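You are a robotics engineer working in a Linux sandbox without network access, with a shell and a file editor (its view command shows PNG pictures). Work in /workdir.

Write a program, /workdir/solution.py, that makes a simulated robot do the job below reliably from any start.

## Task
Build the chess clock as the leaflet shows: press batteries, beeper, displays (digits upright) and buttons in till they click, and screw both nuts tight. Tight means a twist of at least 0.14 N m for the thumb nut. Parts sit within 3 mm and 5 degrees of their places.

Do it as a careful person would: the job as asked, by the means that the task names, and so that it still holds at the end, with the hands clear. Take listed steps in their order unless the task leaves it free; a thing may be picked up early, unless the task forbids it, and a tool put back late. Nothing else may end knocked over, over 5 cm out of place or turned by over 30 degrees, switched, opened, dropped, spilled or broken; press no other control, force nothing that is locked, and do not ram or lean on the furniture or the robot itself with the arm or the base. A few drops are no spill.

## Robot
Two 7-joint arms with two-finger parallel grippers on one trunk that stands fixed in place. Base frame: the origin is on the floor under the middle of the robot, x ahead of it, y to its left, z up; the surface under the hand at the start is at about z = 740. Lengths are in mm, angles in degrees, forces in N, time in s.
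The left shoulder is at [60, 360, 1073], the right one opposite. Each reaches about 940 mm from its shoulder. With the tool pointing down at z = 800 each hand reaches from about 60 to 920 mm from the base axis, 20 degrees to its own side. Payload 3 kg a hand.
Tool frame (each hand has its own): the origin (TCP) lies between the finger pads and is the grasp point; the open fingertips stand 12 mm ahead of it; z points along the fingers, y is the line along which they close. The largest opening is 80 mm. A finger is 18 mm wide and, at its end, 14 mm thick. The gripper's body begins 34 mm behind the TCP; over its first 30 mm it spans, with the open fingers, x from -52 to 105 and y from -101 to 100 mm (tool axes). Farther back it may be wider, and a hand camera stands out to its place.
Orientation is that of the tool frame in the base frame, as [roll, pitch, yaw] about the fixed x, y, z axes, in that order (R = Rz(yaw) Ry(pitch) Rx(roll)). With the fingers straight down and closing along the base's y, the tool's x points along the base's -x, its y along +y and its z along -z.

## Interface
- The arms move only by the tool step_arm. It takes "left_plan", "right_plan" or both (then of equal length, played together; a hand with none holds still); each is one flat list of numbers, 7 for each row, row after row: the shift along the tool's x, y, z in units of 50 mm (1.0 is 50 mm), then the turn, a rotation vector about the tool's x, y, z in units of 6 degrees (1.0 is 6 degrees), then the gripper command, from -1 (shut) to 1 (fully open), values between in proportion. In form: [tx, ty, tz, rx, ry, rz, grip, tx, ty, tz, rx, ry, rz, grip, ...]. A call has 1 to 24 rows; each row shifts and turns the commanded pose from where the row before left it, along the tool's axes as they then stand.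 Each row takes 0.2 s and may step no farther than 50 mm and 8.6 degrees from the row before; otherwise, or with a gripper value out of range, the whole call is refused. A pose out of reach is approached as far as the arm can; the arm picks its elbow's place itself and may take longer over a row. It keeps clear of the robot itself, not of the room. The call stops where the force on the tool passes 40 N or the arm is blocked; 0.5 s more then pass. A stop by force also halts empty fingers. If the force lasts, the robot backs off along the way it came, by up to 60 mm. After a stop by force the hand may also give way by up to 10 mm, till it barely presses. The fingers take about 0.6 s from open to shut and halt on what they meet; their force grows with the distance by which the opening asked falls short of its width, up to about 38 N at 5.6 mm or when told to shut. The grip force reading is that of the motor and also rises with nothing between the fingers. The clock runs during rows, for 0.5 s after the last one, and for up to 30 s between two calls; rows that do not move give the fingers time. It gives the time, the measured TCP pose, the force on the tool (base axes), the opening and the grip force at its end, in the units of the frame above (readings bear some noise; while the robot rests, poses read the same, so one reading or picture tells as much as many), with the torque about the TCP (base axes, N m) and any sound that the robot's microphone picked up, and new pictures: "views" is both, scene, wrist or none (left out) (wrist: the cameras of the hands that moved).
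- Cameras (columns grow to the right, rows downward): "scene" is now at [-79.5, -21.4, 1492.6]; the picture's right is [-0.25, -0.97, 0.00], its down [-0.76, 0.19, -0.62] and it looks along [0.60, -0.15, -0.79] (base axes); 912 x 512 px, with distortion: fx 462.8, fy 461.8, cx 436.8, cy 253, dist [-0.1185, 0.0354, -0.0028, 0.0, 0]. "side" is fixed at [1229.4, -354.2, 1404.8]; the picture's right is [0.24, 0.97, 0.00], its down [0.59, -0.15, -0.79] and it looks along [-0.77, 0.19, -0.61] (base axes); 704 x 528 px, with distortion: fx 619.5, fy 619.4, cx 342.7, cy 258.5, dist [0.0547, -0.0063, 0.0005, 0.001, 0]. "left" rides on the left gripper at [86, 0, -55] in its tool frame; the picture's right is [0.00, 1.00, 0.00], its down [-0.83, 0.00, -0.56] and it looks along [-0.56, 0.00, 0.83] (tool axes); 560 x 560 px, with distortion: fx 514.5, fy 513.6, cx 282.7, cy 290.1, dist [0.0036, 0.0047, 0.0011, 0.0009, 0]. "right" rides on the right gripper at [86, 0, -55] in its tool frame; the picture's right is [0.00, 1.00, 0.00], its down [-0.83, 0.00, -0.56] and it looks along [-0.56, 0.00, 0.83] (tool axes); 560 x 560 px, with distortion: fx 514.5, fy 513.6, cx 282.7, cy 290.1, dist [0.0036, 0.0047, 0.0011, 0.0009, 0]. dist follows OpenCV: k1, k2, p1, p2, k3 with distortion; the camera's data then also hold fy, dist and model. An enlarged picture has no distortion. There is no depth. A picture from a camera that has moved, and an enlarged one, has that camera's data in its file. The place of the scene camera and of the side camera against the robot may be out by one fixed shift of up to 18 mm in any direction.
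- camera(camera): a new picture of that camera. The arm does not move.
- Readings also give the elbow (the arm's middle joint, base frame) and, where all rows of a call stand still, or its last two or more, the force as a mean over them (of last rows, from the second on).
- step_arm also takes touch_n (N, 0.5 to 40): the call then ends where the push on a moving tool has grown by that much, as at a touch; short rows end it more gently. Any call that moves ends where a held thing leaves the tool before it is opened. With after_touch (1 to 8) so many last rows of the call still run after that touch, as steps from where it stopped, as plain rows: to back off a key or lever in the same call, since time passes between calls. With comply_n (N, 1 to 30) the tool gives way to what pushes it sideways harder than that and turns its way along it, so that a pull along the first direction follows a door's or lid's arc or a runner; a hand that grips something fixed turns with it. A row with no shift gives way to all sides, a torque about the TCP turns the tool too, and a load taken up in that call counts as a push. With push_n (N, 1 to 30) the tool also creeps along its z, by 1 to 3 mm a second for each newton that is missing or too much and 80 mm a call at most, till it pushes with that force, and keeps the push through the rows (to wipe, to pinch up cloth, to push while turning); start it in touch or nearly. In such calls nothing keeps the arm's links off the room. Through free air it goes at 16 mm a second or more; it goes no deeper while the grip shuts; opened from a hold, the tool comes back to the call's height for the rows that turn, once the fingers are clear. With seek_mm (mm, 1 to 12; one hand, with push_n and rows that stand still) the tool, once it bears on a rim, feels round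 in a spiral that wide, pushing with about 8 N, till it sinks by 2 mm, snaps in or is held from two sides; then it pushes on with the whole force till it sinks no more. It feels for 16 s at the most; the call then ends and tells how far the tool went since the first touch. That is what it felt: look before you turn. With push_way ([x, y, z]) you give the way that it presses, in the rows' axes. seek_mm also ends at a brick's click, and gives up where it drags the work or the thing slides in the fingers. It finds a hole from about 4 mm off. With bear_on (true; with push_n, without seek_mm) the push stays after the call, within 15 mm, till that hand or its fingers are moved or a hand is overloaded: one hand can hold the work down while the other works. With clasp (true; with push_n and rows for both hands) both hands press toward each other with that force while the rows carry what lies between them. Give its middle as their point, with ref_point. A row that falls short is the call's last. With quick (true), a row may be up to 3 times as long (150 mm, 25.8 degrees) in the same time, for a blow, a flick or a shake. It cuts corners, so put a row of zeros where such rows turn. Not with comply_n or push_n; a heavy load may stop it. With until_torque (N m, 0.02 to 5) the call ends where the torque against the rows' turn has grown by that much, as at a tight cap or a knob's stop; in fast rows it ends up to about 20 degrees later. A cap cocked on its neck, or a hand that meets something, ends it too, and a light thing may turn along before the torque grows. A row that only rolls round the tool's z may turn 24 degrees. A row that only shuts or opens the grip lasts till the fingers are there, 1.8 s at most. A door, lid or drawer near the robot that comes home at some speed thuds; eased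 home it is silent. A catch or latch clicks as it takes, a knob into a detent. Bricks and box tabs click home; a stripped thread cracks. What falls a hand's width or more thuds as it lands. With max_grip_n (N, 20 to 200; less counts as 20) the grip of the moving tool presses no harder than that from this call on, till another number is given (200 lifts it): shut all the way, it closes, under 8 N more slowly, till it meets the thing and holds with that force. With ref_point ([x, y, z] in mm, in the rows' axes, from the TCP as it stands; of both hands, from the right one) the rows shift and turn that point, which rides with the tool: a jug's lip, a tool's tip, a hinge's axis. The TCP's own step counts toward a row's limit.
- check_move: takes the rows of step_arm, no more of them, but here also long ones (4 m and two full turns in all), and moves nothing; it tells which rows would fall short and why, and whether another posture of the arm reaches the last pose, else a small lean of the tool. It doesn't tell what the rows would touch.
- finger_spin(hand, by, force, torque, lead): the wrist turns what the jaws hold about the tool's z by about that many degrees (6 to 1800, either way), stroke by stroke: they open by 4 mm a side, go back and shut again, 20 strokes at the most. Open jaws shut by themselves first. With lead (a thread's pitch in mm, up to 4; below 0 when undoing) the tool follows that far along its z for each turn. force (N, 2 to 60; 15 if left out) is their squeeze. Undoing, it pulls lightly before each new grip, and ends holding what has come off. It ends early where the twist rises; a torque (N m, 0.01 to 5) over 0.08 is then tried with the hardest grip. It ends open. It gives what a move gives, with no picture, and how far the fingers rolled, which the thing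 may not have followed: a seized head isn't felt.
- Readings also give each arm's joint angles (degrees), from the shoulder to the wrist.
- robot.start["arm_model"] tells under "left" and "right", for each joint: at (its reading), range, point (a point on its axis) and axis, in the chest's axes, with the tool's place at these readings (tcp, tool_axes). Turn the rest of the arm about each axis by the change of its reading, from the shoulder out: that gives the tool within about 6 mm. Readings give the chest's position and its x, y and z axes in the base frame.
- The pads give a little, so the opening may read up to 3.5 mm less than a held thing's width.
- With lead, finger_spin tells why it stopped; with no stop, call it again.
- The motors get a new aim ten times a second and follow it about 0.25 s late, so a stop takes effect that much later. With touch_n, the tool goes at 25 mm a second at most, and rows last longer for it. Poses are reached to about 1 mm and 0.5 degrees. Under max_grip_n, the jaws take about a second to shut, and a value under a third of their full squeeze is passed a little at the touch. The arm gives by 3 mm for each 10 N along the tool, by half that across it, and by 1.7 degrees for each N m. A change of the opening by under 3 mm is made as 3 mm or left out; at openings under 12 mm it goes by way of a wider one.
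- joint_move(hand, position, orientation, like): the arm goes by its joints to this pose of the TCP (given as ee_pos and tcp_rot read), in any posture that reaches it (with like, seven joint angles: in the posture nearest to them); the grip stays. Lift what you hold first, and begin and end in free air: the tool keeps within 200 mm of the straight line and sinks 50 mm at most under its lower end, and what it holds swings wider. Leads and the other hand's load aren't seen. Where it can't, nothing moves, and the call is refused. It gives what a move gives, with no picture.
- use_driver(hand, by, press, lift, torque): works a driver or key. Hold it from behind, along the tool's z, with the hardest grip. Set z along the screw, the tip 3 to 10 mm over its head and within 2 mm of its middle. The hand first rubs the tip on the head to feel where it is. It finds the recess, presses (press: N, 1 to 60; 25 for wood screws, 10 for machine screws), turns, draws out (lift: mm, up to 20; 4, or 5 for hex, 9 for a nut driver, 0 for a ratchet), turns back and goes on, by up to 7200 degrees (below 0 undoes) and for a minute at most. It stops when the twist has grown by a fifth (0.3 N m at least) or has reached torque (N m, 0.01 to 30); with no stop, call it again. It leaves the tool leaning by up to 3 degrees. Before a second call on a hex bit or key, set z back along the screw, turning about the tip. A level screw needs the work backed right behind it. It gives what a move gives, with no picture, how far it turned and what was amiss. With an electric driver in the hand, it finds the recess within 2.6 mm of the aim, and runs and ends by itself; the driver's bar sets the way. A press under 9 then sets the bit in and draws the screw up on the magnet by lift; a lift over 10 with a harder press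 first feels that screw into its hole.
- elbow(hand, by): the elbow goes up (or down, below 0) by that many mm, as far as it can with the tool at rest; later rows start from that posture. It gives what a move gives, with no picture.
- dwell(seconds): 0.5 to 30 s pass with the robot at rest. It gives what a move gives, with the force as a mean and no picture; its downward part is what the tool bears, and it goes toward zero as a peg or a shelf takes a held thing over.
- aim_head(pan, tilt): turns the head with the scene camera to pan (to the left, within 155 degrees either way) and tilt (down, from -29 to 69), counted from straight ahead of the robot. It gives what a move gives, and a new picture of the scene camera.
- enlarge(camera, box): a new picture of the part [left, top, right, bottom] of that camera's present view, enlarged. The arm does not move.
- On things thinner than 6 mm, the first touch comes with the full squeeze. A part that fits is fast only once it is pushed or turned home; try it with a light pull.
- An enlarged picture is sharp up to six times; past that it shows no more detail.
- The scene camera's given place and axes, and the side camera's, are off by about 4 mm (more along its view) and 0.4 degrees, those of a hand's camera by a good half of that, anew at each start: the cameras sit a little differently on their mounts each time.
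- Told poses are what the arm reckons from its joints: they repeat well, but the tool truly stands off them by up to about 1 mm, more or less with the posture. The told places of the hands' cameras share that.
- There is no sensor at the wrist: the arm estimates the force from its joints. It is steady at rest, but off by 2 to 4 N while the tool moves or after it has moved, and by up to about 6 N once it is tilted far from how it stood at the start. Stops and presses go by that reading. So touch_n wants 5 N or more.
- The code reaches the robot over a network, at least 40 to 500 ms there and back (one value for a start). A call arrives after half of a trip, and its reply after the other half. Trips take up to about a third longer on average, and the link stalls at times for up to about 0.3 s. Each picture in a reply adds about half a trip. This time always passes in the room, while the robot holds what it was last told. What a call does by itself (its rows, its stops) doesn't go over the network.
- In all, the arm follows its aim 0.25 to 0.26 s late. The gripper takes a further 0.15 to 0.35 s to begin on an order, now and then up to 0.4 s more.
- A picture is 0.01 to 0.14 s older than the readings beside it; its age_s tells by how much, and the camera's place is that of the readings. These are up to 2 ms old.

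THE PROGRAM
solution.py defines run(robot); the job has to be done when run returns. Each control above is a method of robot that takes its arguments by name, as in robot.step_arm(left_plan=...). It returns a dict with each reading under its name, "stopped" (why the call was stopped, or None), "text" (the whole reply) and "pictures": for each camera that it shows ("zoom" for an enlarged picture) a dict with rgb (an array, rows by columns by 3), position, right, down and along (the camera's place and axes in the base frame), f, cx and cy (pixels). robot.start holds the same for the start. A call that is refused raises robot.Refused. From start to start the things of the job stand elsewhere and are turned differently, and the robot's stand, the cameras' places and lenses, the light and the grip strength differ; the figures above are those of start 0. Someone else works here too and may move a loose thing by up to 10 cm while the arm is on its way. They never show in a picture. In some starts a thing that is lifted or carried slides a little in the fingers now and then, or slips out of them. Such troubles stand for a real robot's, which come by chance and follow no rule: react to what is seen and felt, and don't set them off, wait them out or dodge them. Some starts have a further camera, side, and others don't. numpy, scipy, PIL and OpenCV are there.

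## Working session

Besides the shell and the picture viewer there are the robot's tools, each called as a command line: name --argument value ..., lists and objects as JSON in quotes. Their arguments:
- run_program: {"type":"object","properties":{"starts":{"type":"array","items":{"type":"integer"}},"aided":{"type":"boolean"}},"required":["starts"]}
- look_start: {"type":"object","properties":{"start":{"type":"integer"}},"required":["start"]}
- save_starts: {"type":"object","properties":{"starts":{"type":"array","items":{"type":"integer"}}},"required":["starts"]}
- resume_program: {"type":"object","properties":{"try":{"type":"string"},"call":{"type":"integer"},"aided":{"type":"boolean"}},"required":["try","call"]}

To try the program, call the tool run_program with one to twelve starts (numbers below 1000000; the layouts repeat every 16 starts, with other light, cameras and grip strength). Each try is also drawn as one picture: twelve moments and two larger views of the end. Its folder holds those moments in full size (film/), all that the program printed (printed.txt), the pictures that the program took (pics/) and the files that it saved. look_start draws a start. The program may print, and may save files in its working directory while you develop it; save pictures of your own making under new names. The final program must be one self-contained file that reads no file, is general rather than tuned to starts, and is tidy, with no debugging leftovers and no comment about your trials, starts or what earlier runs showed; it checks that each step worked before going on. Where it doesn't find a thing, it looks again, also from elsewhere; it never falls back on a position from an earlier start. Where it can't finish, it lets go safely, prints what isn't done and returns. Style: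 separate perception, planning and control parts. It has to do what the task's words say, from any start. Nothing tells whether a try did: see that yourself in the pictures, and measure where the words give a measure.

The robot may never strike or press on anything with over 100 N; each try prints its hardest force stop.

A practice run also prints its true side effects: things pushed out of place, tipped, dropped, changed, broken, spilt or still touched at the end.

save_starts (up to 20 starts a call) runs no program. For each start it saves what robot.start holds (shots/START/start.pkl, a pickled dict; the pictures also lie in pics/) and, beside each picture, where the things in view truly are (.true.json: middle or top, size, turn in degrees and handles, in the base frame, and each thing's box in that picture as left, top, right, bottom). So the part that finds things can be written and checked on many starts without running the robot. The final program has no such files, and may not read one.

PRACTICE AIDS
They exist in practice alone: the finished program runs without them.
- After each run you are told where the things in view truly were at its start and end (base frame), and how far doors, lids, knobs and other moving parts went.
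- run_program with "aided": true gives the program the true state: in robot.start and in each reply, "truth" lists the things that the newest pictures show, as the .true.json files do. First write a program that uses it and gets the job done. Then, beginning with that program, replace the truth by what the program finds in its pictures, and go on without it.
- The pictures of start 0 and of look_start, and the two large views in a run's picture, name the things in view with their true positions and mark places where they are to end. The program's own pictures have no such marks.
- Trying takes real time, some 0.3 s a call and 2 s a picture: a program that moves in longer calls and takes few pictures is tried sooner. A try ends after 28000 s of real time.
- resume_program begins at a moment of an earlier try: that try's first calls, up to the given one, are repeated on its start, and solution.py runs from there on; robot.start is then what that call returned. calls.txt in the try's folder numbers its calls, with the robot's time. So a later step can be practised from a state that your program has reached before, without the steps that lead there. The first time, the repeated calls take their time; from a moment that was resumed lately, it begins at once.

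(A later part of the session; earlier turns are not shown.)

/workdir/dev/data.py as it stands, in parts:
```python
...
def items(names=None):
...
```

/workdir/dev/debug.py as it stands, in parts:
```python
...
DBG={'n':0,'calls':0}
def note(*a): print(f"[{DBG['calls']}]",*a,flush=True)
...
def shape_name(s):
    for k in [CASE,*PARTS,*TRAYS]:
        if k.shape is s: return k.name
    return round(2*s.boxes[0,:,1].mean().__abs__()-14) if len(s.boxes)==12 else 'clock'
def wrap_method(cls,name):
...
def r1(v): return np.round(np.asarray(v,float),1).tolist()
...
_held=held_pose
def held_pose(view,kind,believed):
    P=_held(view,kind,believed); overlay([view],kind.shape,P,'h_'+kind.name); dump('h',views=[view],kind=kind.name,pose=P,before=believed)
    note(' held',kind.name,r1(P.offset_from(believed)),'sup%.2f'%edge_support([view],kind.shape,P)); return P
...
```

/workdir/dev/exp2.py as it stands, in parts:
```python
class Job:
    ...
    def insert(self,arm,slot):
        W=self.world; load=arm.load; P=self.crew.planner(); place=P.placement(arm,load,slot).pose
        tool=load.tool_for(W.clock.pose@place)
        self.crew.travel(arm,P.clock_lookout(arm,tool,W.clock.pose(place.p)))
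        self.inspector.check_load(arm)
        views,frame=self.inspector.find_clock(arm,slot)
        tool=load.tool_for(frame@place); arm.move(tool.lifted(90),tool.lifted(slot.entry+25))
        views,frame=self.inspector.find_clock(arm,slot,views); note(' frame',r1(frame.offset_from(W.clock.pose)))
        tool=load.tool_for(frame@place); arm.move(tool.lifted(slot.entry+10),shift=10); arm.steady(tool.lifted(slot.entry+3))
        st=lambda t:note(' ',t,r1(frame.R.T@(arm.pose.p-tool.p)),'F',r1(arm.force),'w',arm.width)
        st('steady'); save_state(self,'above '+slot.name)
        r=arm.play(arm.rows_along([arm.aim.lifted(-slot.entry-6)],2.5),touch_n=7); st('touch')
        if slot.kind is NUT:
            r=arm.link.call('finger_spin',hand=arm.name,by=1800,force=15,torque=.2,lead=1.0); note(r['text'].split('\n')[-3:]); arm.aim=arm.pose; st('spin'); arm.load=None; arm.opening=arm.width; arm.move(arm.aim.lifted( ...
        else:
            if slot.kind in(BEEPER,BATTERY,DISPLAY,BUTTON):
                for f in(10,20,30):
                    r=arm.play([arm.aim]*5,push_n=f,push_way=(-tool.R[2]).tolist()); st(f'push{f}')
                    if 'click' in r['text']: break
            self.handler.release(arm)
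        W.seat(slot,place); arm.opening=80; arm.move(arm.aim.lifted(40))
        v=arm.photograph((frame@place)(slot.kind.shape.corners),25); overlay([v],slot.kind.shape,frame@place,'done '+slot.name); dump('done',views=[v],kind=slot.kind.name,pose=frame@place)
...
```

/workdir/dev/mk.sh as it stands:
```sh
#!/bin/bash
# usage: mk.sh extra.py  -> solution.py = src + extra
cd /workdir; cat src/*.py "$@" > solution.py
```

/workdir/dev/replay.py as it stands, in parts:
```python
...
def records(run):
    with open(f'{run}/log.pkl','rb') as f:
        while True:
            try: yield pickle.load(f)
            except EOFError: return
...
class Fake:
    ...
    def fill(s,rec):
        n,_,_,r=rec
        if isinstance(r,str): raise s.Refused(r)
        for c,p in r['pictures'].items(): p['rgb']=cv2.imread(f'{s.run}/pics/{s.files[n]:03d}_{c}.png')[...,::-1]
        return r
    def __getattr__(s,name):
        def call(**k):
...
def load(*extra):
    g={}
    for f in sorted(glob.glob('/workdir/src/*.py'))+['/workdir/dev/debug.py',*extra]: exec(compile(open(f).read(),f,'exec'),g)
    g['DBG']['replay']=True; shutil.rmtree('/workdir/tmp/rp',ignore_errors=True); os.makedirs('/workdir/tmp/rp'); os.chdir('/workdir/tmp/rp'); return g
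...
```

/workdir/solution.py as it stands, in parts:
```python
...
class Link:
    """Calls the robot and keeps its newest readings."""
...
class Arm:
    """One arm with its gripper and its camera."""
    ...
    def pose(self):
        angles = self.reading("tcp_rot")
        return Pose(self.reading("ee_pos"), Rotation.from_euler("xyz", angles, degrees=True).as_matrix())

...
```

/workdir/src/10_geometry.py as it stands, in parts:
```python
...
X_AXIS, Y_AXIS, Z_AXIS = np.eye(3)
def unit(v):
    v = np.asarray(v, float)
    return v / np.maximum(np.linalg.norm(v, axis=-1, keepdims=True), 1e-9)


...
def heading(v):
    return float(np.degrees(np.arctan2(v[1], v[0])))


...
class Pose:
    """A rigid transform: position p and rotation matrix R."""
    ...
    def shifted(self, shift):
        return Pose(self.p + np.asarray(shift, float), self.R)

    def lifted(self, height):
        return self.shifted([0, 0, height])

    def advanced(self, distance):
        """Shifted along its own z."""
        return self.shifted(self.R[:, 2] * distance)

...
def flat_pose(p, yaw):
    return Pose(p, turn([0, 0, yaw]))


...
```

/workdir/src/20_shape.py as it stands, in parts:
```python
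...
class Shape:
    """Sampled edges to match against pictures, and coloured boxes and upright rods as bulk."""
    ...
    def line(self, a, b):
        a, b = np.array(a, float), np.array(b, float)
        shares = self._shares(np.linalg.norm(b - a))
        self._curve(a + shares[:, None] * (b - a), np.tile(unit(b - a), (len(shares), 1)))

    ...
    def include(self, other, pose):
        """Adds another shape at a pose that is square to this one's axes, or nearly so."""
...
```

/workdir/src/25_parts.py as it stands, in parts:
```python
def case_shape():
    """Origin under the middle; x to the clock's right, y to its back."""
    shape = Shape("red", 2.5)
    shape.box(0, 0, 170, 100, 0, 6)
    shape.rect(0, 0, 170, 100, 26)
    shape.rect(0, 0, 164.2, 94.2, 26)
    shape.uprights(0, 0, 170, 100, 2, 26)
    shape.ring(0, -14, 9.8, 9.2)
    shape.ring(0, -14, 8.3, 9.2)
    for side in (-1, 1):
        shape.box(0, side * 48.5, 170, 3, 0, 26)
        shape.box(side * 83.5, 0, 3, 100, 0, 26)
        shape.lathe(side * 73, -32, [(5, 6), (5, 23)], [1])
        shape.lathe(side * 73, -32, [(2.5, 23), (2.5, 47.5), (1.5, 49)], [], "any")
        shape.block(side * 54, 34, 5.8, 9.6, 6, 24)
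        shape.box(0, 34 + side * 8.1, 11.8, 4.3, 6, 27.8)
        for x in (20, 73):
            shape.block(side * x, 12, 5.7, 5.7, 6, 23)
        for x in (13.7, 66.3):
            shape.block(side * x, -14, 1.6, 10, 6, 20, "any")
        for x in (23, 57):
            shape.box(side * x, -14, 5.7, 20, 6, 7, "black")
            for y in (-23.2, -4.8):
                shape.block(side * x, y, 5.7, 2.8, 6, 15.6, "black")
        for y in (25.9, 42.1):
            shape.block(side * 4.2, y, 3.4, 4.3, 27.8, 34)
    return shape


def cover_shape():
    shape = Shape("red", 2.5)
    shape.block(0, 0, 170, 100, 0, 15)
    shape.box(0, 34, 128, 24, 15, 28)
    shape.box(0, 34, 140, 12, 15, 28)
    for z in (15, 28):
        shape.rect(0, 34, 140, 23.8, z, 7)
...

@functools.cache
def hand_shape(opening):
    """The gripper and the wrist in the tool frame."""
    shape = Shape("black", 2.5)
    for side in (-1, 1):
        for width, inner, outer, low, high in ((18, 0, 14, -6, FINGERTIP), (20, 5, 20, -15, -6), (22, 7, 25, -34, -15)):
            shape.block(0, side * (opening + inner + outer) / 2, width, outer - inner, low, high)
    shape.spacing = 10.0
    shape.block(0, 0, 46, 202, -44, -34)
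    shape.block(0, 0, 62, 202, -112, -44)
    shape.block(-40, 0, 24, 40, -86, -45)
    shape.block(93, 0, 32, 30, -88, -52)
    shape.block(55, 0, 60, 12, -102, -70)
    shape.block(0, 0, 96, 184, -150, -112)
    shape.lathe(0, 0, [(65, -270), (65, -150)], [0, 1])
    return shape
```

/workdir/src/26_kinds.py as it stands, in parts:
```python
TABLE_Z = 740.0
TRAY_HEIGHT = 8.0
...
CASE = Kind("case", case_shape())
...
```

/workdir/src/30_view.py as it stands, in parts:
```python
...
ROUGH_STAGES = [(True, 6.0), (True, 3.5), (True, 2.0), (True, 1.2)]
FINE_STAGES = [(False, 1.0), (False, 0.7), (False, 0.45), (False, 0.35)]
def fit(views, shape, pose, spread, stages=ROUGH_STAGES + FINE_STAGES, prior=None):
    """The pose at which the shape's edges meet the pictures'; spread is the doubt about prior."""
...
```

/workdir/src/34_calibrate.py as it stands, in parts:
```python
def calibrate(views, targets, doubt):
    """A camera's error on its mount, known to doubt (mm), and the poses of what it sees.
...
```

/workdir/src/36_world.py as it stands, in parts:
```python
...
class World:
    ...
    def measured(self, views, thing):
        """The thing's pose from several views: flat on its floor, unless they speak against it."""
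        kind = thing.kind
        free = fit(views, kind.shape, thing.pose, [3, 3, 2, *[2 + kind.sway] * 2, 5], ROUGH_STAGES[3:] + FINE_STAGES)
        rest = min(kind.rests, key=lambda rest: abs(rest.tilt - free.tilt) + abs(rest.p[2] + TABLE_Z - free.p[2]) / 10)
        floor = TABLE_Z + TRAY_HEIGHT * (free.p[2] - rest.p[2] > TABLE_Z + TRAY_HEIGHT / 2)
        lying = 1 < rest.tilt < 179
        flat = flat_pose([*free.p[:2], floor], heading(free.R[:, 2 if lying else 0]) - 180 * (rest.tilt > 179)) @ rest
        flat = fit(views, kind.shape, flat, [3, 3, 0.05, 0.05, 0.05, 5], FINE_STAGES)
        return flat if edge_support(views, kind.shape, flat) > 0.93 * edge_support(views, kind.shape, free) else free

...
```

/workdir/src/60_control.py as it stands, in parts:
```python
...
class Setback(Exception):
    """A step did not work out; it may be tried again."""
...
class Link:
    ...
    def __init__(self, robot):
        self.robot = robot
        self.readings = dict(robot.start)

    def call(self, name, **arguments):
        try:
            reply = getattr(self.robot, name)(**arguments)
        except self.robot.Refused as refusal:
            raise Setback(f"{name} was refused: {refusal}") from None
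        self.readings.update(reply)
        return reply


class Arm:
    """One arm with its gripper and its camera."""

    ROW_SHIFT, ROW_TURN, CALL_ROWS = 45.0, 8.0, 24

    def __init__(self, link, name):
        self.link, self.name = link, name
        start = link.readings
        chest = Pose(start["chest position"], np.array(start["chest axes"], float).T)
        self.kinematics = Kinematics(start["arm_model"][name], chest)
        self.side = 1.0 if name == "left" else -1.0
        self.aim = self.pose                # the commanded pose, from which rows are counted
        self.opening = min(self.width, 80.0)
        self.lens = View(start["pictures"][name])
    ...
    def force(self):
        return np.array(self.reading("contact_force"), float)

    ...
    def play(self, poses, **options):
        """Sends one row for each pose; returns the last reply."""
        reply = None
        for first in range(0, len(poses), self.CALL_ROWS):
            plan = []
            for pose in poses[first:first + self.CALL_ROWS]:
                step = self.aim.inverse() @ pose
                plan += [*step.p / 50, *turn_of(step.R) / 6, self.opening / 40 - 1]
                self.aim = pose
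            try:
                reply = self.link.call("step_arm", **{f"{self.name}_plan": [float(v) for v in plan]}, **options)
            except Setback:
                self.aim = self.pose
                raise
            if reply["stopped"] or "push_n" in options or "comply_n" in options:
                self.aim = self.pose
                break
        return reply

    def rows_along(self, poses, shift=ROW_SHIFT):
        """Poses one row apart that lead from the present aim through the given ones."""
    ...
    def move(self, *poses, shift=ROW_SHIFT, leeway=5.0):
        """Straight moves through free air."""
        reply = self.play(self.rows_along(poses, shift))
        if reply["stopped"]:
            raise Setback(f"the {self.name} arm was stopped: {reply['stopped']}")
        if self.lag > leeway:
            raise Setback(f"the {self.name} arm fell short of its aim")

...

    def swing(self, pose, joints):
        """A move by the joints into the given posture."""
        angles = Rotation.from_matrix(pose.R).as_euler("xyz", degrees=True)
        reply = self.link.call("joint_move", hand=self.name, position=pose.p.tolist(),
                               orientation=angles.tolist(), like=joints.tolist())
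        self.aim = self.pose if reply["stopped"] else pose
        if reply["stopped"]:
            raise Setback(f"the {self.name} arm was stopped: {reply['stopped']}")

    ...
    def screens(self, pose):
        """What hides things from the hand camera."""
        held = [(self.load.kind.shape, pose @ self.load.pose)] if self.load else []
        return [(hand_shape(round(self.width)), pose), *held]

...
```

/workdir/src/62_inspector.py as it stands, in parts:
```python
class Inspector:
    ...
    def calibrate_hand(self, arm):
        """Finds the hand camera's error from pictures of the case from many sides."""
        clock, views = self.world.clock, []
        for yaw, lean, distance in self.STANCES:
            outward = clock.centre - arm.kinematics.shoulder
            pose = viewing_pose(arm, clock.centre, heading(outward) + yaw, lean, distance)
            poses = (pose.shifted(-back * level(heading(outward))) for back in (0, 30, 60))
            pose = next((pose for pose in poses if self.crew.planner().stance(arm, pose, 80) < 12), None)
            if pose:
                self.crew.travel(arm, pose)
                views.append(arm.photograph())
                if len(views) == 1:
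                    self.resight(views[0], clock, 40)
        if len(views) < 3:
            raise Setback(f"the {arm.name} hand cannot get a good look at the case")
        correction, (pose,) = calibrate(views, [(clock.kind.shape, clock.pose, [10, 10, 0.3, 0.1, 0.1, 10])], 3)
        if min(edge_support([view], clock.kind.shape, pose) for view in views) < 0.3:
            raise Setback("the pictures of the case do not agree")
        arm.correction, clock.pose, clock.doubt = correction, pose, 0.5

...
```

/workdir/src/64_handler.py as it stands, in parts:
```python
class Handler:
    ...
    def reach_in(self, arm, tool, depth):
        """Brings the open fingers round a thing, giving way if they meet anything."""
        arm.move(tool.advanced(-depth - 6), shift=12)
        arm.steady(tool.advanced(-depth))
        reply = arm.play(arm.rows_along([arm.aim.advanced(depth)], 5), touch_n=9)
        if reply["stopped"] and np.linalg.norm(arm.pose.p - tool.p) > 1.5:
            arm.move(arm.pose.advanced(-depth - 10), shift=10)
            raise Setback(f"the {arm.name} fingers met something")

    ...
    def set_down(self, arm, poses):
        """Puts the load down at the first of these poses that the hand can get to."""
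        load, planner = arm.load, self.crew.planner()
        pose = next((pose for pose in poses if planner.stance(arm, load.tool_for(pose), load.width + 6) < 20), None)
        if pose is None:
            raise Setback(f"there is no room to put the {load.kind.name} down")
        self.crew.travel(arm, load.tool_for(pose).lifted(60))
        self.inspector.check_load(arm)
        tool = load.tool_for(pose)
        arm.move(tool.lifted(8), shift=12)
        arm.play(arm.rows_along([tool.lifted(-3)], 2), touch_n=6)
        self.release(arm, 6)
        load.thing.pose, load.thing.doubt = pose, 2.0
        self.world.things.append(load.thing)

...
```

View /workdir/tmp/a.png

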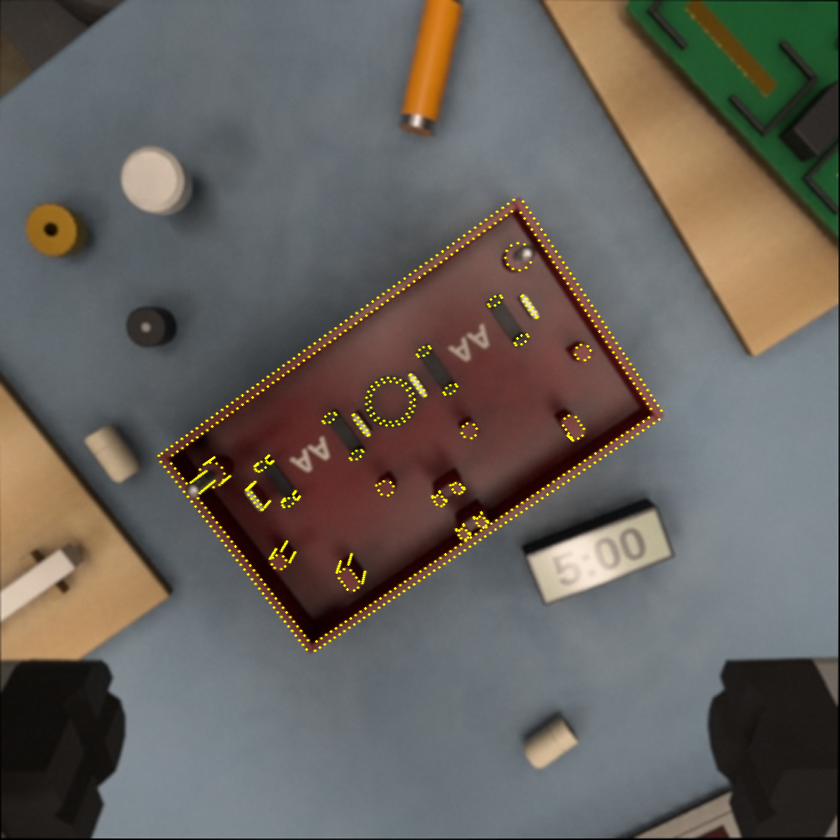

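```bash
cd /workdir && python3 - <<'E'
p='/workdir/src/25_parts.py'; s=open(p).read()
s=s.replace('''@functools.cache
def hand_shape(opening):
    """The gripper and the wrist in the tool frame."""
    shape = Shape("black", 2.5)
''','''@functools.cache
def fingers_shape(opening):
    """The two fingers in the tool frame."""
    shape = Shape("black", 2.5)
''').replace('''    shape.spacing = 10.0
''','''    return shape


@functools.cache
def hand_shape(opening):
    """The fingers with the gripper's body, its camera and the wrist."""
    shape = Shape("black", 10.0)
    shape.include(fingers_shape(opening), Pose())
''')
open(p,'w').write(s)
p='/workdir/src/60_control.py'; s=open(p).read()
s=s.replace("return [(hand_shape(round(self.width)), pose), *held]","return [(fingers_shape(round(self.width)), pose), *held]")
open(p,'w').write(s)
p='/workdir/dev/debug.py'; s=open(p).read()
s=s.replace("len(s.boxes)==12","len(s.boxes)==6")
open(p,'w').write(s)
E
dev/mk.sh dev/debug.py dev/exp2.py
```

```text
(no output)
```

run_program --starts '[4]' --aided true

```text
start 4: the program crashed; ended at 158 s after 82 calls; force stops 0; side effects: none; picture: runs/014_start4/film.png
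truly, at the start (base frame, mm): clock case middle [610.0, -30.0, 764.0], turned -90.0 degrees; circuit board middle [599.0, 169.0, 763.0], turned -168.0 degrees; rocker bar middle [572.0, -230.0, 760.0], turned -90.0 degrees; clock cover middle [790.0, -337.0, 754.0], turned -30.0 degrees; white plunger middle [481.0, -50.0, 758.0], turned 117.0 degrees; black plunger middle [426.0, -258.0, 758.0], turned -174.0 degrees; battery middle [499.0, 58.0, 747.0], turned -48.0 degrees; battery middle [760.0, 169.0, 747.0], turned 135.0 degrees; beeper middle [516.0, -90.0, 747.0], turned 152.0 degrees; clock display middle [433.0, 202.0, 747.0], turned 110.0 degrees; clock display middle [698.0, 4.0, 747.0], turned 77.0 degrees; push button middle [760.0, -60.0, 746.0], turned -87.0 degrees; push button middle [541.0, -288.0, 754.0], turned -166.0 degrees; push button middle [548.0, -136.0, 746.0], turned -2.0 degrees; push button middle [690.0, -477.0, 746.0], turned -175.0 degrees; thumb nut middle [449.0, -437.0, 747.0], turned 173.0 degrees
truly, at the end (base frame, mm): clock case middle [610.0, -30.0, 764.0], turned -90.0 degrees; circuit board middle [599.0, 169.0, 763.0], turned -168.0 degrees; rocker bar middle [572.0, -230.0, 760.0], turned -90.0 degrees; clock cover middle [790.0, -337.0, 754.0], turned -30.0 degrees; white plunger middle [481.0, -50.0, 758.0], turned 117.0 degrees; black plunger middle [426.0, -258.0, 758.0], turned -174.0 degrees; battery middle [499.0, 58.0, 747.0], turned -48.0 degrees; battery middle [760.0, 169.0, 747.0], turned 135.0 degrees; beeper middle [596.0, -30.0, 753.0], turned 106.0 degrees; clock display middle [433.0, 202.0, 747.0], turned 110.0 degrees; clock display middle [698.0, 4.0, 747.0], turned 77.0 degrees; push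 button middle [760.0, -60.0, 746.0], turned -87.0 degrees; push button middle [541.0, -288.0, 754.0], turned -166.0 degrees; push button middle [548.0, -136.0, 746.0], turned -2.0 degrees; push button middle [690.0, -477.0, 746.0], turned -175.0 degrees; thumb nut middle [449.0, -437.0, 747.0], turned 173.0 degrees
[29] calib left [0.6, -0.6, -0.1, -0.2, 0.3, 0.1] at [609.1 -30.2 740.3], turned -90.1, tilted 0.1
[53] calib right [1.1, 0.5, 1.1, -0.1, 0.3, 0.4] at [609.2 -30.  741.1], turned -90.0, tilted 0.1
[53] beeper right 5 [516.4, -90.7, 747.5]
[55]  swing [-8.4, 7.0, 39.2, 129.5, -6.4, 45.2, -100.0] [28.8, 5.4, 1.7, 129.6, -0.2, 45.0, -104.3]
[61]  measured beeper [515.5, -90.8, 749.0] tilt0.7 d [0.7, -0.8, 1.5] sup [0.57, 0.73]
[66]  grip right beeper 14.1 at [0.0, 0.0, 19.5]
[70]  held beeper [-0.1, -0.1, -0.1, -0.0, 0.0, -0.0] sup0.41
[71]  measured case [609.2, -30.3, 765.5] tilt0.2 d [0.0, -0.0, 0.1] sup [0.64]
[73]  measured case [609.1, -30.3, 765.6] tilt0.2 d [-0.0, -0.0, 0.0] sup [0.64, 0.53]
[73]  frame [0.0, 0.0, 0.0, 0.0, 0.0, 0.0]
[76]   steady [0.1, -0.1, 6.3] F [-0.6, 0.0, 3.2] w 14.1
[77]     step_arm {'touch_n': 7} {'stopped': "stopped in row 5 (right hand): the force on the tool changed by as much as was asked; the commanded pose now lies on the row's line, as far along as the tool got", 'stopped in row 5 (right hand)': "the force on the tool changed by as much as was asked; the commanded pose now lies on the row's line, as far along as the tool got"}
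[77]   touch [-0.7, 0.4, 1.8] F [-1.4, 1.1, 3.6] w 14.6
[78]   push10 [-0.6, 0.4, 1.6] F [-0.9, 1.2, 8.2] w 14.6
[79]     step_arm {'push_n': 20, 'push_way': [-0.0023902294186388174, -0.0021627263918036544, 0.9999948046954438]} {'heard': 'snap'}
[79]   push20 [-0.8, 0.7, 0.4] F [-5.3, -2.5, 19.4] w 14.6
[80]   push30 [-0.9, 0.7, 0.2] F [-9.2, -4.7, 29.3] w 14.6
Traceback (most recent call last):
  File "solution.py", line 2182, in run
    arm=job.fetch(slot); job.insert(arm,slot); save_state(job,slot.name)
                         ~~~~~~~~~~^^^^^^^^^^
  File "solution.py", line 2176, in insert
    self.handler.release(arm)
    ~~~~~~~~~~~~~~~~~~~~^^^^^
  File "solution.py", line 2027, in release
    arm.move(arm.aim.advanced(-25), shift=6)
    ~~~~~~~~^^^^^^^^^^^^^^^^^^^^^^^^^^^^^^^^
  File "solution.py", line 1754, in move
    raise Setback(f"the {self.name} arm fell short of its aim")
<run_path>.Setback: the right arm fell short of its aim
```

```bash
cd /workdir && cat > dev/show.py <<'E'
import sys; sys.path.insert(0,'/workdir/dev'); from replay import *
import numpy as np
run=sys.argv[1]; a,b=int(sys.argv[2]),int(sys.argv[3]); 
for n,name,k,r in records(run):
    if a<=n<=b:
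        if isinstance(r,str): print(n,name,'REFUSED',r); continue
        hs=[h for h in('left','right') if f'{h}_plan' in k or k.get('hand')==h or k.get('camera')==h] 
        for h in hs:
            pl=np.array(k.get(f'{h}_plan',[0]*7)).reshape(-1,7)
            print(n,name,h[0],f't{r["time_s"]}',len(pl),(pl[:,:3].sum(0)*50).round(1),'g%.0f'%((pl[-1,6]+1)*40),{a:b for a,b in k.items() if 'plan' not in a and a not in('push_way','box','camera','hand')},r[h+'_ee_pos'],r[h+'_tcp_rot'],'F',r[h+'_contact_force'],'T',r[h+'_wrist_torque'],'w',r[h+'_grip_width'],r.get('heard',''),(r['stopped'] or '')[:70])
        if len(sys.argv)>4: print('   ',[l for l in r['text'].split('\n') if not l.startswith(('left','right','chest','head p','time_s'))])
E
python3 dev/show.py runs/014_start4 74 82 t
```

```text
74 step_arm r t143.1 2 [ 0. -0. 15.] g0 {} [595.1, -30.5, 780.8] [-179.9, -0.2, -89.9] F [0.6, -0.4, 1.9] T [-0.09, 0.01, -0.08] w 14.1  
    []
75 step_arm r t144.3 1 [-0. -0.  7.] g0 {} [595.2, -30.5, 774.0] [-179.9, -0.2, -89.9] F [-0.2, 0.3, 3.2] T [-0.03, 0.05, -0.12] w 14.1  
    []
76 step_arm r t145.6 2 [-0.1  0.1  0.3] g0 {} [594.9, -30.5, 772.8] [179.5, -0.1, -89.9] F [-0.6, 0.0, 3.2] T [-0.18, 0.06, 0.09] w 14.1  
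    []
77 step_arm r t147.5 5 [-0. -0. 10.] g0 {'touch_n': 7} [595.4, -29.7, 768.3] [179.5, -0.1, -89.9] F [-1.4, 1.1, 3.6] T [-0.24, -0.07, -0.03] w 14.6  stopped in row 5 (right hand): the force on the tool changed by as muc
    ["stopped in row 5 (right hand): the force on the tool changed by as much as was asked; the commanded pose now lies on the row's line, as far along as the tool got"]
78 step_arm r t149.4 5 [0. 0. 0.] g0 {'push_n': 10} [595.4, -29.8, 768.1] [179.8, 0.0, -89.8] F [-0.9, 1.2, 8.2] T [-0.19, -0.1, 0.03] w 14.6  
    []
79 step_arm r t151.3 5 [0. 0. 0.] g0 {'push_n': 20} [595.7, -29.6, 766.9] [179.8, 0.1, -89.9] F [-5.3, -2.5, 19.4] T [-0.09, 0.03, -0.03] w 14.6 snap 
    ['heard: snap']
80 step_arm r t153.2 5 [0. 0. 0.] g0 {'push_n': 30} [595.7, -29.5, 766.7] [179.8, 0.1, -89.8] F [-9.2, -4.7, 29.3] T [-0.11, 0.09, -0.01] w 14.6  
    []
81 step_arm r t155.5 1 [0. 0. 0.] g20 {} [595.4, -29.7, 766.7] [179.9, 0.2, -89.8] F [-1.6, 0.6, 2.5] T [-0.03, -0.07, -0.05] w 19.5  
    []
82 step_arm r t157.4 5 [  0.   0. -25.] g20 {} [594.9, -30.6, 777.9] [179.8, 0.2, -89.8] F [0.0, -0.1, 1.7] T [-0.11, 0.08, -0.04] w 19.5  
    []
```

```bash
cd /workdir && cat > dev/res.sh <<'E'
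#!/bin/bash
# usage: res.sh statefile extra.py -> solution.py with STATE embedded
cd /workdir; echo "STATE=pickle.loads(base64.b64decode('$(base64 -w0 $1)'))" > tmp/state.py; shift; dev/mk.sh dev/debug.py tmp/state.py "$@"
E
chmod +x dev/res.sh; ls runs/014_start4/*.pkl; cat > dev/exp3.py <<'E'
def run(robot):
    link=Link(robot); a=Arm.__new__(Arm); a.link,a.name=link,'right'
    def go(tag,z=0,n=1,g=0,x=0,**k):
        r=robot.step_arm(right_plan=[x/50/n,0,z/50/n,0,0,0,g/40-1]*n,**k); link.readings.update(r)
        print(tag,a.pose.p,a.force,a.width,[l[:200] for l in r['text'].split('\n') if not l.startswith(('left','right','chest','head p','time_s'))])
    go('push',0,5,push_n=20)
    r=robot.dwell(seconds=.5); print(r['right_ee_pos'],r['right_contact_force'])
    go('still',0,2); go('up1',-1); go('up1',-1); go('up1',-1); go('open',g=21); go('up30',-30,5,g=21)
    go('down',20,4,g=0); go('touch',25,12,g=0,touch_n=7); go('open',g=0); go('up20',-20,4)
    go('touch',30,15,g=0,touch_n=7);  go('seek',0,3,push_n=20,seek_mm=2); go('still',0,2);  go('up20',-20,4)
    go('touch28',35,24,g=0,touch_n=28); go('still',0,2); go('up20',-20,4)
E
dev/mk.sh dev/exp3.py
```

```text
runs/014_start4/d0061_m.pkl
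runs/014_start4/d0070_h.pkl
runs/014_start4/d0071_m.pkl
runs/014_start4/d0073_m.pkl
runs/014_start4/log.pkl
runs/014_start4/s0053_begun.pkl
runs/014_start4/s0076_above_beeper.pkl
```

resume_program --try "014_start4" --call 77 --aided true

```text
start 4: the program ran to its end; ended at 194 s after 19 calls; force stops 1, the hardest at 40 N; side effects: none; picture: runs/015_start4/film.png
truly, at the start (base frame, mm): clock case middle [610.0, -30.0, 764.0], turned -90.0 degrees; circuit board middle [599.0, 169.0, 763.0], turned -168.0 degrees; rocker bar middle [572.0, -230.0, 760.0], turned -90.0 degrees; clock cover middle [790.0, -337.0, 754.0], turned -30.0 degrees; white plunger middle [481.0, -50.0, 758.0], turned 117.0 degrees; black plunger middle [426.0, -258.0, 758.0], turned -174.0 degrees; battery middle [499.0, 58.0, 747.0], turned -48.0 degrees; battery middle [760.0, 169.0, 747.0], turned 135.0 degrees; beeper middle [516.0, -90.0, 747.0], turned 152.0 degrees; clock display middle [433.0, 202.0, 747.0], turned 110.0 degrees; clock display middle [698.0, 4.0, 747.0], turned 77.0 degrees; push button middle [760.0, -60.0, 746.0], turned -87.0 degrees; push button middle [541.0, -288.0, 754.0], turned -166.0 degrees; push button middle [548.0, -136.0, 746.0], turned -2.0 degrees; push button middle [690.0, -477.0, 746.0], turned -175.0 degrees; thumb nut middle [449.0, -437.0, 747.0], turned 173.0 degrees
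truly, at the end (base frame, mm): clock case middle [610.0, -30.0, 764.0], turned -90.0 degrees; circuit board middle [599.0, 169.0, 763.0], turned -168.0 degrees; rocker bar middle [572.0, -230.0, 760.0], turned -90.0 degrees; clock cover middle [790.0, -337.0, 754.0], turned -30.0 degrees; white plunger middle [481.0, -50.0, 758.0], turned 117.0 degrees; black plunger middle [426.0, -258.0, 758.0], turned -174.0 degrees; battery middle [499.0, 58.0, 747.0], turned -48.0 degrees; battery middle [760.0, 169.0, 747.0], turned 135.0 degrees; beeper middle [596.0, -30.0, 753.0], turned 98.0 degrees; clock display middle [433.0, 202.0, 747.0], turned 110.0 degrees; clock display middle [698.0, 4.0, 747.0], turned 77.0 degrees; push button middle [760.0, -60.0, 746.0], turned -87.0 degrees; push button middle [541.0, -288.0, 754.0], turned -166.0 degrees; push button middle [548.0, -136.0, 746.0], turned -2.0 degrees; push button middle [690.0, -477.0, 746.0], turned -175.0 degrees; thumb nut middle [449.0, -437.0, 747.0], turned 173.0 degrees
push [595.4 -29.8 766.8] [-6.5 -2.2 20.5] 14.6 ['heard: snap']
[595.5, -29.8, 766.8] [-6.5, -2.3, 20.8]
still [595.5 -29.8 766.8] [-6.4 -2.  20.6] 14.6 []
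up1 [595.4 -29.9 766.8] [-6.  -3.3 19.8] 14.6 []
up1 [595.4 -29.9 766.8] [-3.6 -0.4 15.5] 14.6 []
up1 [595.4 -29.9 766.8] [-3.1  0.1 14. ] 14.6 []
open [595.4 -29.9 766.7] [-2.1  0.5  2.6] 21.6 []
up30 [595.1 -30.  791.3] [1.4 0.8 0.9] 21.6 []
down [595.1 -30.1 772.9] [-0.8 -0.1  6.6] 0.0 []
touch [595.2 -30.2 773. ] [0.7 1.  3.3] 0.0 ["stopped in row 3 (right hand): the force on the tool changed by as much as was asked; the commanded pose now lies on the row's line, as far along as the tool got"]
open [595.2 -30.1 773. ] [0.8 0.9 3.4] 0.0 []
up20 [595.2 -29.6 792.2] [0.3 0.8 1. ] 0.0 []
touch [594.8 -30.2 773. ] [0.4 1.1 3.1] 0.0 ["stopped in row 12 (right hand): the force on the tool changed by as much as was asked; the commanded pose now lies on the row's line, as far along as the tool got"]
seek [592.5 -27.8 772.8] [0.4 1.4 2.7] 9.9 ['the right tool went since the first touch: [-2.2, 2.6, 0.0]', 'stops so far: 1, the hardest at 40 N', 'stopped in row 3 (right hand): the force on the tool passed its limit at 40 N (the readings are from after the stop); the commanded pose is now the measured one']
still [593.2 -28.4 773. ] [0.8 0.9 1.9] 0.0 ['stops so far: 1, the hardest at 40 N']
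up20 [592.8 -28.2 793.1] [ 0.1 -0.1  0.8] 0.0 ['stops so far: 1, the hardest at 40 N']
touch28 [593.8 -28.1 772.9] [-1.2 -0.8  4.6] 0.0 ['stops so far: 1, the hardest at 40 N', "stopped in row 22 (right hand): the force on the tool changed by as much as was asked; the commanded pose now lies on the row's line, as far along as the tool got"]
still [593.9 -28.  772.9] [-0.2 -0.2  2.9] 0.0 ['stops so far: 1, the hardest at 40 N']
up20 [593.9 -27.8 792.2] [0.4 1.4 1. ] 0.0 ['stops so far: 1, the hardest at 40 N']
```

```bash
cd /workdir
python3 - <<'E'
p='/workdir/src/60_control.py'; s=open(p).read()
s=s.replace('''            if reply["stopped"] or "push_n" in options or "comply_n" in options:
                self.aim = self.pose
                break
''','''            if reply["stopped"]:
                self.aim = self.pose
                break
''')
s=s.replace('''    def swing(self''','''    def feel(self, shift, force, pace=2.5):
        """Moves by that shift, or till the push has grown by that force; tells whether it has."""
        start, way = self.aim, unit(shift)
        reply = self.play(self.rows_along([start.shifted(shift)], pace), touch_n=force)
        if "row's line" in (reply["stopped"] or ""):
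            self.aim = start.shifted(way * ((self.pose.p - start.p) @ way))
        elif reply["stopped"]:
            raise Setback(f"the {self.name} arm was stopped: {reply['stopped']}")
        return bool(reply["stopped"])

    def press(self, force, **options):
        """Pushes straight down with that force, then eases off; returns the pose under the push."""
        idle = self.force[2]
        self.play([self.aim] * 5, push_n=force, push_way=(-self.aim.R[2]).tolist(), **options)
        pressed = self.pose
        for _ in range(3):
            if self.force[2] - idle > 3:
                self.play([self.aim.lifted(self.GIVE * (self.force[2] - idle))] * 2)
        self.aim = Pose(self.pose.p, self.aim.R)
        return pressed

    def swing(self''')
s=s.replace('''45.0, 8.0, 24
''','''45.0, 8.0, 24
    GIVE = 0.33                             # mm for each newton along the tool
''')
s=s.replace('''        self.readings = dict(robot.start)
''','''        self.readings = dict(robot.start)
        self.sounds = []
''').replace('''        self.readings.update(reply)
''','''        self.readings.update(reply)
        if reply.get("heard"):
            self.sounds.append(str(reply["heard"]))
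''')
open(p,'w').write(s)
p='/workdir/src/64_handler.py'; s=open(p).read()
s=s.replace('''        reply = arm.play(arm.rows_along([arm.aim.advanced(depth)], 5), touch_n=9)
        if reply["stopped"] and np''','''        if arm.feel(tool.R[:, 2] * depth, 9, 5) and np''')
s=s.replace('''        arm.play(arm.rows_along([tool.lifted(-3)], 2), touch_n=6)''','''        arm.feel(-11 * Z_AXIS, 6)''')
s=s.replace('''        arm.move(arm.aim.advanced(-25), shift=6)
''','''        arm.move(arm.aim.advanced(-25), shift=6, leeway=np.inf)
        if arm.lag > 1.5:
            arm.aim = arm.pose
''')
open(p,'w').write(s)
p='/workdir/src/36_world.py'; s=open(p).read()
a=s.index('        rest = min(kind.rests'); b=s.index('        return flat if edge')
s=s[:a]+'''        flat = fit(views, kind.shape, grounded(kind, free), [3, 3, 0.02, 0.02, 0.02, 5], ROUGH_STAGES[3:] + FINE_STAGES)
'''+s[b:]
s=s.replace('''def held_pose''','''def grounded(kind, pose):
    """The nearest pose in which a thing lies flat on the table or on a tray."""
    rest = min(kind.rests, key=lambda rest: abs(rest.tilt - pose.tilt) + abs(rest.p[2] + TABLE_Z - pose.p[2]) / 10)
    floor = TABLE_Z + TRAY_HEIGHT * (pose.p[2] - rest.p[2] > TABLE_Z + TRAY_HEIGHT / 2)
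    axis = 2 if 1 < rest.tilt < 179 else 0
    return flat_pose([*pose.p[:2], floor], heading(pose.R[:, axis]) - heading(rest.R[:, axis])) @ rest


def held_pose''')
open(p,'w').write(s)
p='/workdir/src/62_inspector.py'; s=open(p).read()
s=s.replace('''        correction, (pose,) = calibrate(views, [(clock.kind.shape, clock.pose, [10, 10, 0.3, 0.1, 0.1, 10])], 3)
''','''        target = clock.kind.shape, grounded(CASE, clock.pose), [10, 10, 0.05, 0.03, 0.03, 10]
        correction, (pose,) = calibrate(views, [target], 3)
''')
open(p,'w').write(s)
p='/workdir/dev/debug.py'; s=open(p).read()
a=s.index("    extra={"); b=s.index("    return r\n",a)
s=s[:a]+"""    if r.get('heard') or (r['stopped'] and "row's line" not in r['stopped']): note('   !',name,r.get('heard',''),(r['stopped'] or '')[:110])
    if 'seek_mm' in k or name=='finger_spin': note('   ',[l[:150] for l in r['text'].split('\\n') if not l.startswith(('left','right','chest','head p','time_s','heard'))])
"""+s[b:]
open(p,'w').write(s)
p='/workdir/dev/exp2.py'; s=open(p).read()
s=s.replace("r=arm.play(arm.rows_along([arm.aim.lifted(-slot.entry-6)],2.5),touch_n=7); st('touch')","t=arm.feel(-(slot.entry+7)*Z_AXIS,7); st(f'touch {t}')")
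s=s.replace("""                for f in(10,20,30):
                    r=arm.play([arm.aim]*5,push_n=f,push_way=(-tool.R[2]).tolist()); st(f'push{f}')
                    if 'click' in r['text']: break
""","""                for f in(12,20,30):
                    arm.link.sounds.clear(); P=arm.press(f); note(' push',f,r1(frame.R.T@(P.p-tool.p)),r1(arm.force))
                    if arm.link.sounds: break
""").replace("note(r['text'].split('\\n')[-3:]); ","")
open(p,'w').write(s)
E
dev/mk.sh dev/debug.py dev/exp2.py; cat > dev/tail.sh <<'E'
#!/bin/bash
d=$(ls -d /workdir/runs/*_start$1 | tail -1); echo $d; shift; cat $d/printed.txt | cut -c1-${1:-200}
E
chmod +x dev/tail.sh; cat >> dev/debug.py <<'E'
import sys as _sys, builtins as _b
def quiet(f):
    """All prints go to notes.txt; only the last lines are echoed."""
    def g(robot):
        if DBG.get('replay'): return f(robot)
        out=_sys.stdout; _sys.stdout=open('notes.txt','w')
        try: f(robot)
        except Exception: traceback.print_exc(file=_sys.stdout)
        finally: _sys.stdout.close(); _sys.stdout=out; print(''.join(l[:160]+'\n' for l in open('notes.txt').read().split('\n')[-4:-1]))
    return g
E
sed -i 's/printed.txt/notes.txt/' dev/tail.sh; echo "run=quiet(run)" >> dev/exp2.py; dev/mk.sh dev/debug.py dev/exp2.py
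```

```text
(no output)
```

run_program --starts '[4]' --aided true

```text
start 4: the program ran to its end; ended at 325 s after 192 calls; force stops 0; side effects: none; picture: runs/016_start4/film.png
truly, at the start (base frame, mm): clock case middle [610.0, -30.0, 764.0], turned -90.0 degrees; circuit board middle [599.0, 169.0, 763.0], turned -168.0 degrees; rocker bar middle [572.0, -230.0, 760.0], turned -90.0 degrees; clock cover middle [790.0, -337.0, 754.0], turned -30.0 degrees; white plunger middle [481.0, -50.0, 758.0], turned 117.0 degrees; black plunger middle [426.0, -258.0, 758.0], turned -174.0 degrees; battery middle [499.0, 58.0, 747.0], turned -48.0 degrees; battery middle [760.0, 169.0, 747.0], turned 135.0 degrees; beeper middle [516.0, -90.0, 747.0], turned 152.0 degrees; clock display middle [433.0, 202.0, 747.0], turned 110.0 degrees; clock display middle [698.0, 4.0, 747.0], turned 77.0 degrees; push button middle [760.0, -60.0, 746.0], turned -87.0 degrees; push button middle [541.0, -288.0, 754.0], turned -166.0 degrees; push button middle [548.0, -136.0, 746.0], turned -2.0 degrees; push button middle [690.0, -477.0, 746.0], turned -175.0 degrees; thumb nut middle [449.0, -437.0, 747.0], turned 173.0 degrees
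truly, at the end (base frame, mm): clock case middle [609.0, -31.0, 764.0], turned -90.0 degrees; circuit board middle [552.0, 219.0, 760.0], turned -178.0 degrees; rocker bar middle [572.0, -230.0, 760.0], turned -90.0 degrees; clock cover middle [790.0, -337.0, 754.0], turned -30.0 degrees; white plunger middle [481.0, -50.0, 758.0], turned 117.0 degrees; black plunger middle [426.0, -258.0, 758.0], turned -174.0 degrees; battery middle [595.0, -71.0, 755.0], turned -90.0 degrees; battery middle [595.0, 8.0, 761.0], turned 90.0 degrees; beeper middle [595.0, -31.0, 753.0], turned 104.0 degrees; clock display middle [433.0, 202.0, 747.0], turned 110.0 degrees; clock display middle [698.0, 4.0, 747.0], turned 77.0 degrees; push button middle [760.0, -60.0, 746.0], turned -87.0 degrees; push button middle [541.0, -288.0, 754.0], turned -166.0 degrees; push button middle [548.0, -136.0, 746.0], turned -2.0 degrees; push button middle [690.0, -477.0, 746.0], turned -175.0 degrees; thumb nut middle [449.0, -437.0, 747.0], turned 173.0 degrees
  File "solution.py", line 2048, in grip
    raise Setback(f"the fingers closed to {width:.1f} mm on the {load.kind.name}")
<run_path>.Setback: the fingers closed to 0.0 mm on the board
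```

```bash
cd /workdir && dev/tail.sh 4
```

```text
/workdir/runs/016_start4
[29] calib left [0.5, -0.8, 0.1, -0.2, 0.3, 0.1] at [609.2 -30.1 740. ], turned -90.0, tilted 0.0
[53] calib right [1.2, -0.4, 2.2, -0.2, 0.3, 0.4] at [609.3 -30.1 740. ], turned -90.1, tilted 0.0
[53] beeper right 5 [515.3, -90.6, 747.5]
[55]  swing [-8.3, 6.7, 39.2, 129.7, -6.0, 45.1, -100.0] [28.9, 5.3, 1.7, 129.8, -0.2, 44.9, -104.2]
[61]  measured beeper [514.9, -90.3, 746.7] tilt1.7 d [-0.5, 0.6, -0.8] sup [0.67, 0.8]
[69]  grip right beeper 14.6 at [0.0, 0.0, 19.5]
[73]  held beeper [0.2, -0.2, 0.2, -0.0, -0.3, -0.0] sup0.68
[74]  measured case [609.2, -30.2, 764.5] tilt0.0 d [-0.0, -0.1, 0.3] sup [0.63]
[76]  measured case [609.3, -30.2, 764.5] tilt0.0 d [0.0, -0.0, -0.0] sup [0.63, 0.5]
[76]  frame [0.0, 0.0, 0.0, 0.0, 0.0, 0.0]
[82]   steady [-0.6, 0.1, 6.2] F [-0.4, -1.0, 2.8] w 14.6
[83]   touch True [-1.2, 0.6, 2.4] F [0.3, 1.6, 1.9] w 14.8
[86]  push 12 [-1.3, 0.6, 0.2] [-0.3, 2.9, 4.6]
[87]    ! step_arm snap 
[89]  push 20 [-1.6, 0.7, -0.8] [-0.2, 2.5, 6.3]
[93] left battery left 4 [759.7, 168.9, 747.1]
[101]  measured battery [759.0, 168.8, 747.2] tilt90.0 d [-0.0, 0.0, 0.1] sup [0.62, 0.76]
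[109]  grip left battery 13.2 at [0.0, 0.0, 8.0]
[113]  held battery [0.4, 0.3, 0.1, -0.0, -0.3, 0.0] sup0.69
[114]  measured clock [609.2, -31.3, 764.5] tilt0.0 d [0.0, -0.1, -0.2] sup [0.75]
[116]  measured clock [609.2, -31.0, 764.5] tilt0.0 d [0.0, 0.2, 0.0] sup [0.73, 0.52]
[116]  frame [0.0, 0.0, 0.0, 0.0, 0.0, 0.0]
[122]   steady [-0.0, 0.5, 17.5] F [0.9, -1.0, -0.3] w 13.2
[123]   touch True [0.4, 0.8, 14.5] F [-0.4, 0.2, 2.7] w 13.2
[126]  push 12 [0.5, 0.9, 12.0] [2.3, -0.8, 3.1]
[129]  push 20 [-0.0, 1.2, 8.1] [3.9, -0.6, 3.6]
[133]  push 30 [0.7, 1.3, 5.0] [2.8, -2.2, 5.0]
[137] right battery right 4 [498.2, 58.3, 747.0]
[145]  measured battery [498.1, 58.1, 747.3] tilt90.0 d [-0.2, 0.2, -0.2] sup [0.61, 0.76]
[151]  grip right battery 13.2 at [0.0, 0.0, 8.0]
[155]  held battery [0.5, -0.2, 0.0, -0.0, 0.1, -0.0] sup0.81
[156]  measured clock [608.8, -31.3, 764.5] tilt0.0 d [0.0, -0.1, 0.2] sup [0.63]
[158]  measured clock [608.8, -31.4, 764.5] tilt0.0 d [0.0, -0.1, -0.0] sup [0.62, 0.46]
[158]  frame [0.0, 0.0, 0.0, 0.0, 0.0, 0.0]
[164]   steady [0.6, 0.4, 17.3] F [-1.3, 0.8, 2.6] w 13.2
[165]   touch True [-0.1, 0.7, 4.4] F [0.0, 0.7, 0.8] w 13.2
[166]    ! step_arm snap 
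[168]  push 12 [-0.2, 0.7, 1.2] [1.7, 0.5, 1.1]
[172] board left 10 [602.0, 169.7, 758.5]
[174]  swing [9.7, -28.7, -29.3, 147.4, -15.5, 59.2, -8.4] [-19.9, -25.4, -0.9, 147.9, -0.4, 57.5, -20.4]
[182]  measured board [598.1, 169.1, 763.9] tilt5.4 d [-0.0, 0.1, 0.1] sup [0.63, 0.67]
Traceback (most recent call last):
  File "solution.py", line 2184, in g
    try: f(robot)
         ~^^^^^^^
  File "solution.py", line 2223, in run
    arm=job.fetch(slot); job.insert(arm,slot); save_state(job,slot.name)
  File "solution.py", line 2194, in fetch
    self.handler.pick_up(pick,slot); arm=pick.arm; P=self.crew.planner()
    ~~~~~~~~~~~~~~~~~~~~^^^^^^^^^^^
  File "solution.py", line 2030, in pick_up
    self.grip(arm, Load(thing, pick.grasp.pose.inverse(), pick.grasp.width))
    ~~~~~~~~~^^^^^^^^^^^^^^^^^^^^^^^^^^^^^^^^^^^^^^^^^^^^^^^^^^^^^^^^^^^^^^^
  File "solution.py", line 2126, in <lambda>
    old=getattr(cls,name); setattr(cls,name,lambda self,*a,**k:f(old,self,*a,**k))
                                                               ~^^^^^^^^^^^^^^^^^
  File "solution.py", line 2160, in _
    old(self,arm,load); note(' grip',arm.name,load.kind.name,arm.width,'at',r1(load.pose.p))
    ~~~^^^^^^^^^^^^^^^
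  File "solution.py", line 2048, in grip
    raise Setback(f"the fingers closed to {width:.1f} mm on the {load.kind.name}")
<run_path>.Setback: the fingers closed to 0.0 mm on the board
```

```bash
cd /workdir && python3 dev/show.py runs/016_start4 76 90 | cut -c1-170; python3 dev/show.py runs/016_start4 116 134 | cut -c1-170; ls runs/016_start4/*.jpg
```

```text
runs/016_start4/o0061_m_beeper.jpg
runs/016_start4/o0073_h_beeper.jpg
runs/016_start4/o0074_m_case.jpg
runs/016_start4/o0076_m_case.jpg
runs/016_start4/o0093_done_beeper.jpg
runs/016_start4/o0101_m_battery.jpg
runs/016_start4/o0113_h_battery.jpg
runs/016_start4/o0114_m_clock.jpg
runs/016_start4/o0116_m_clock.jpg
runs/016_start4/o0137_done_left_battery.jpg
runs/016_start4/o0145_m_battery.jpg
runs/016_start4/o0155_h_battery.jpg
runs/016_start4/o0156_m_clock.jpg
runs/016_start4/o0158_m_clock.jpg
runs/016_start4/o0172_done_right_battery.jpg
runs/016_start4/o0182_m_board.jpgTraceback (most recent call last):
  File "/workdir/dev/show.py", line 10, in <module>
    print(n,name,h[0],f't{r["time_s"]}',len(pl),(pl[:,:3].sum(0)*50).round(1),'g%.0f'%((pl[-1,6]+1)*40),{a:b for a,b in k.items() if 'plan' not in a and a not in('push_way','box','camera','hand')},r[h+'_ee_pos'],r[h+'_tcp_rot'],'F',r[h+'_contact_force'],'T',r[h+'_wrist_torque'],'w',r[h+'_grip_width'],r.get('heard',''),(r['stopped'] or '')[:70])
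                          ~^^^^^^^^^^
KeyError: 'time_s'
Traceback (most recent call last):
  File "/workdir/dev/show.py", line 10, in <module>
    print(n,name,h[0],f't{r["time_s"]}',len(pl),(pl[:,:3].sum(0)*50).round(1),'g%.0f'%((pl[-1,6]+1)*40),{a:b for a,b in k.items() if 'plan' not in a and a not in('push_way','box','camera','hand')},r[h+'_ee_pos'],r[h+'_tcp_rot'],'F',r[h+'_contact_force'],'T',r[h+'_wrist_torque'],'w',r[h+'_grip_width'],r.get('heard',''),(r['stopped'] or '')[:70])
                          ~^^^^^^^^^^
KeyError: 'time_s'
```

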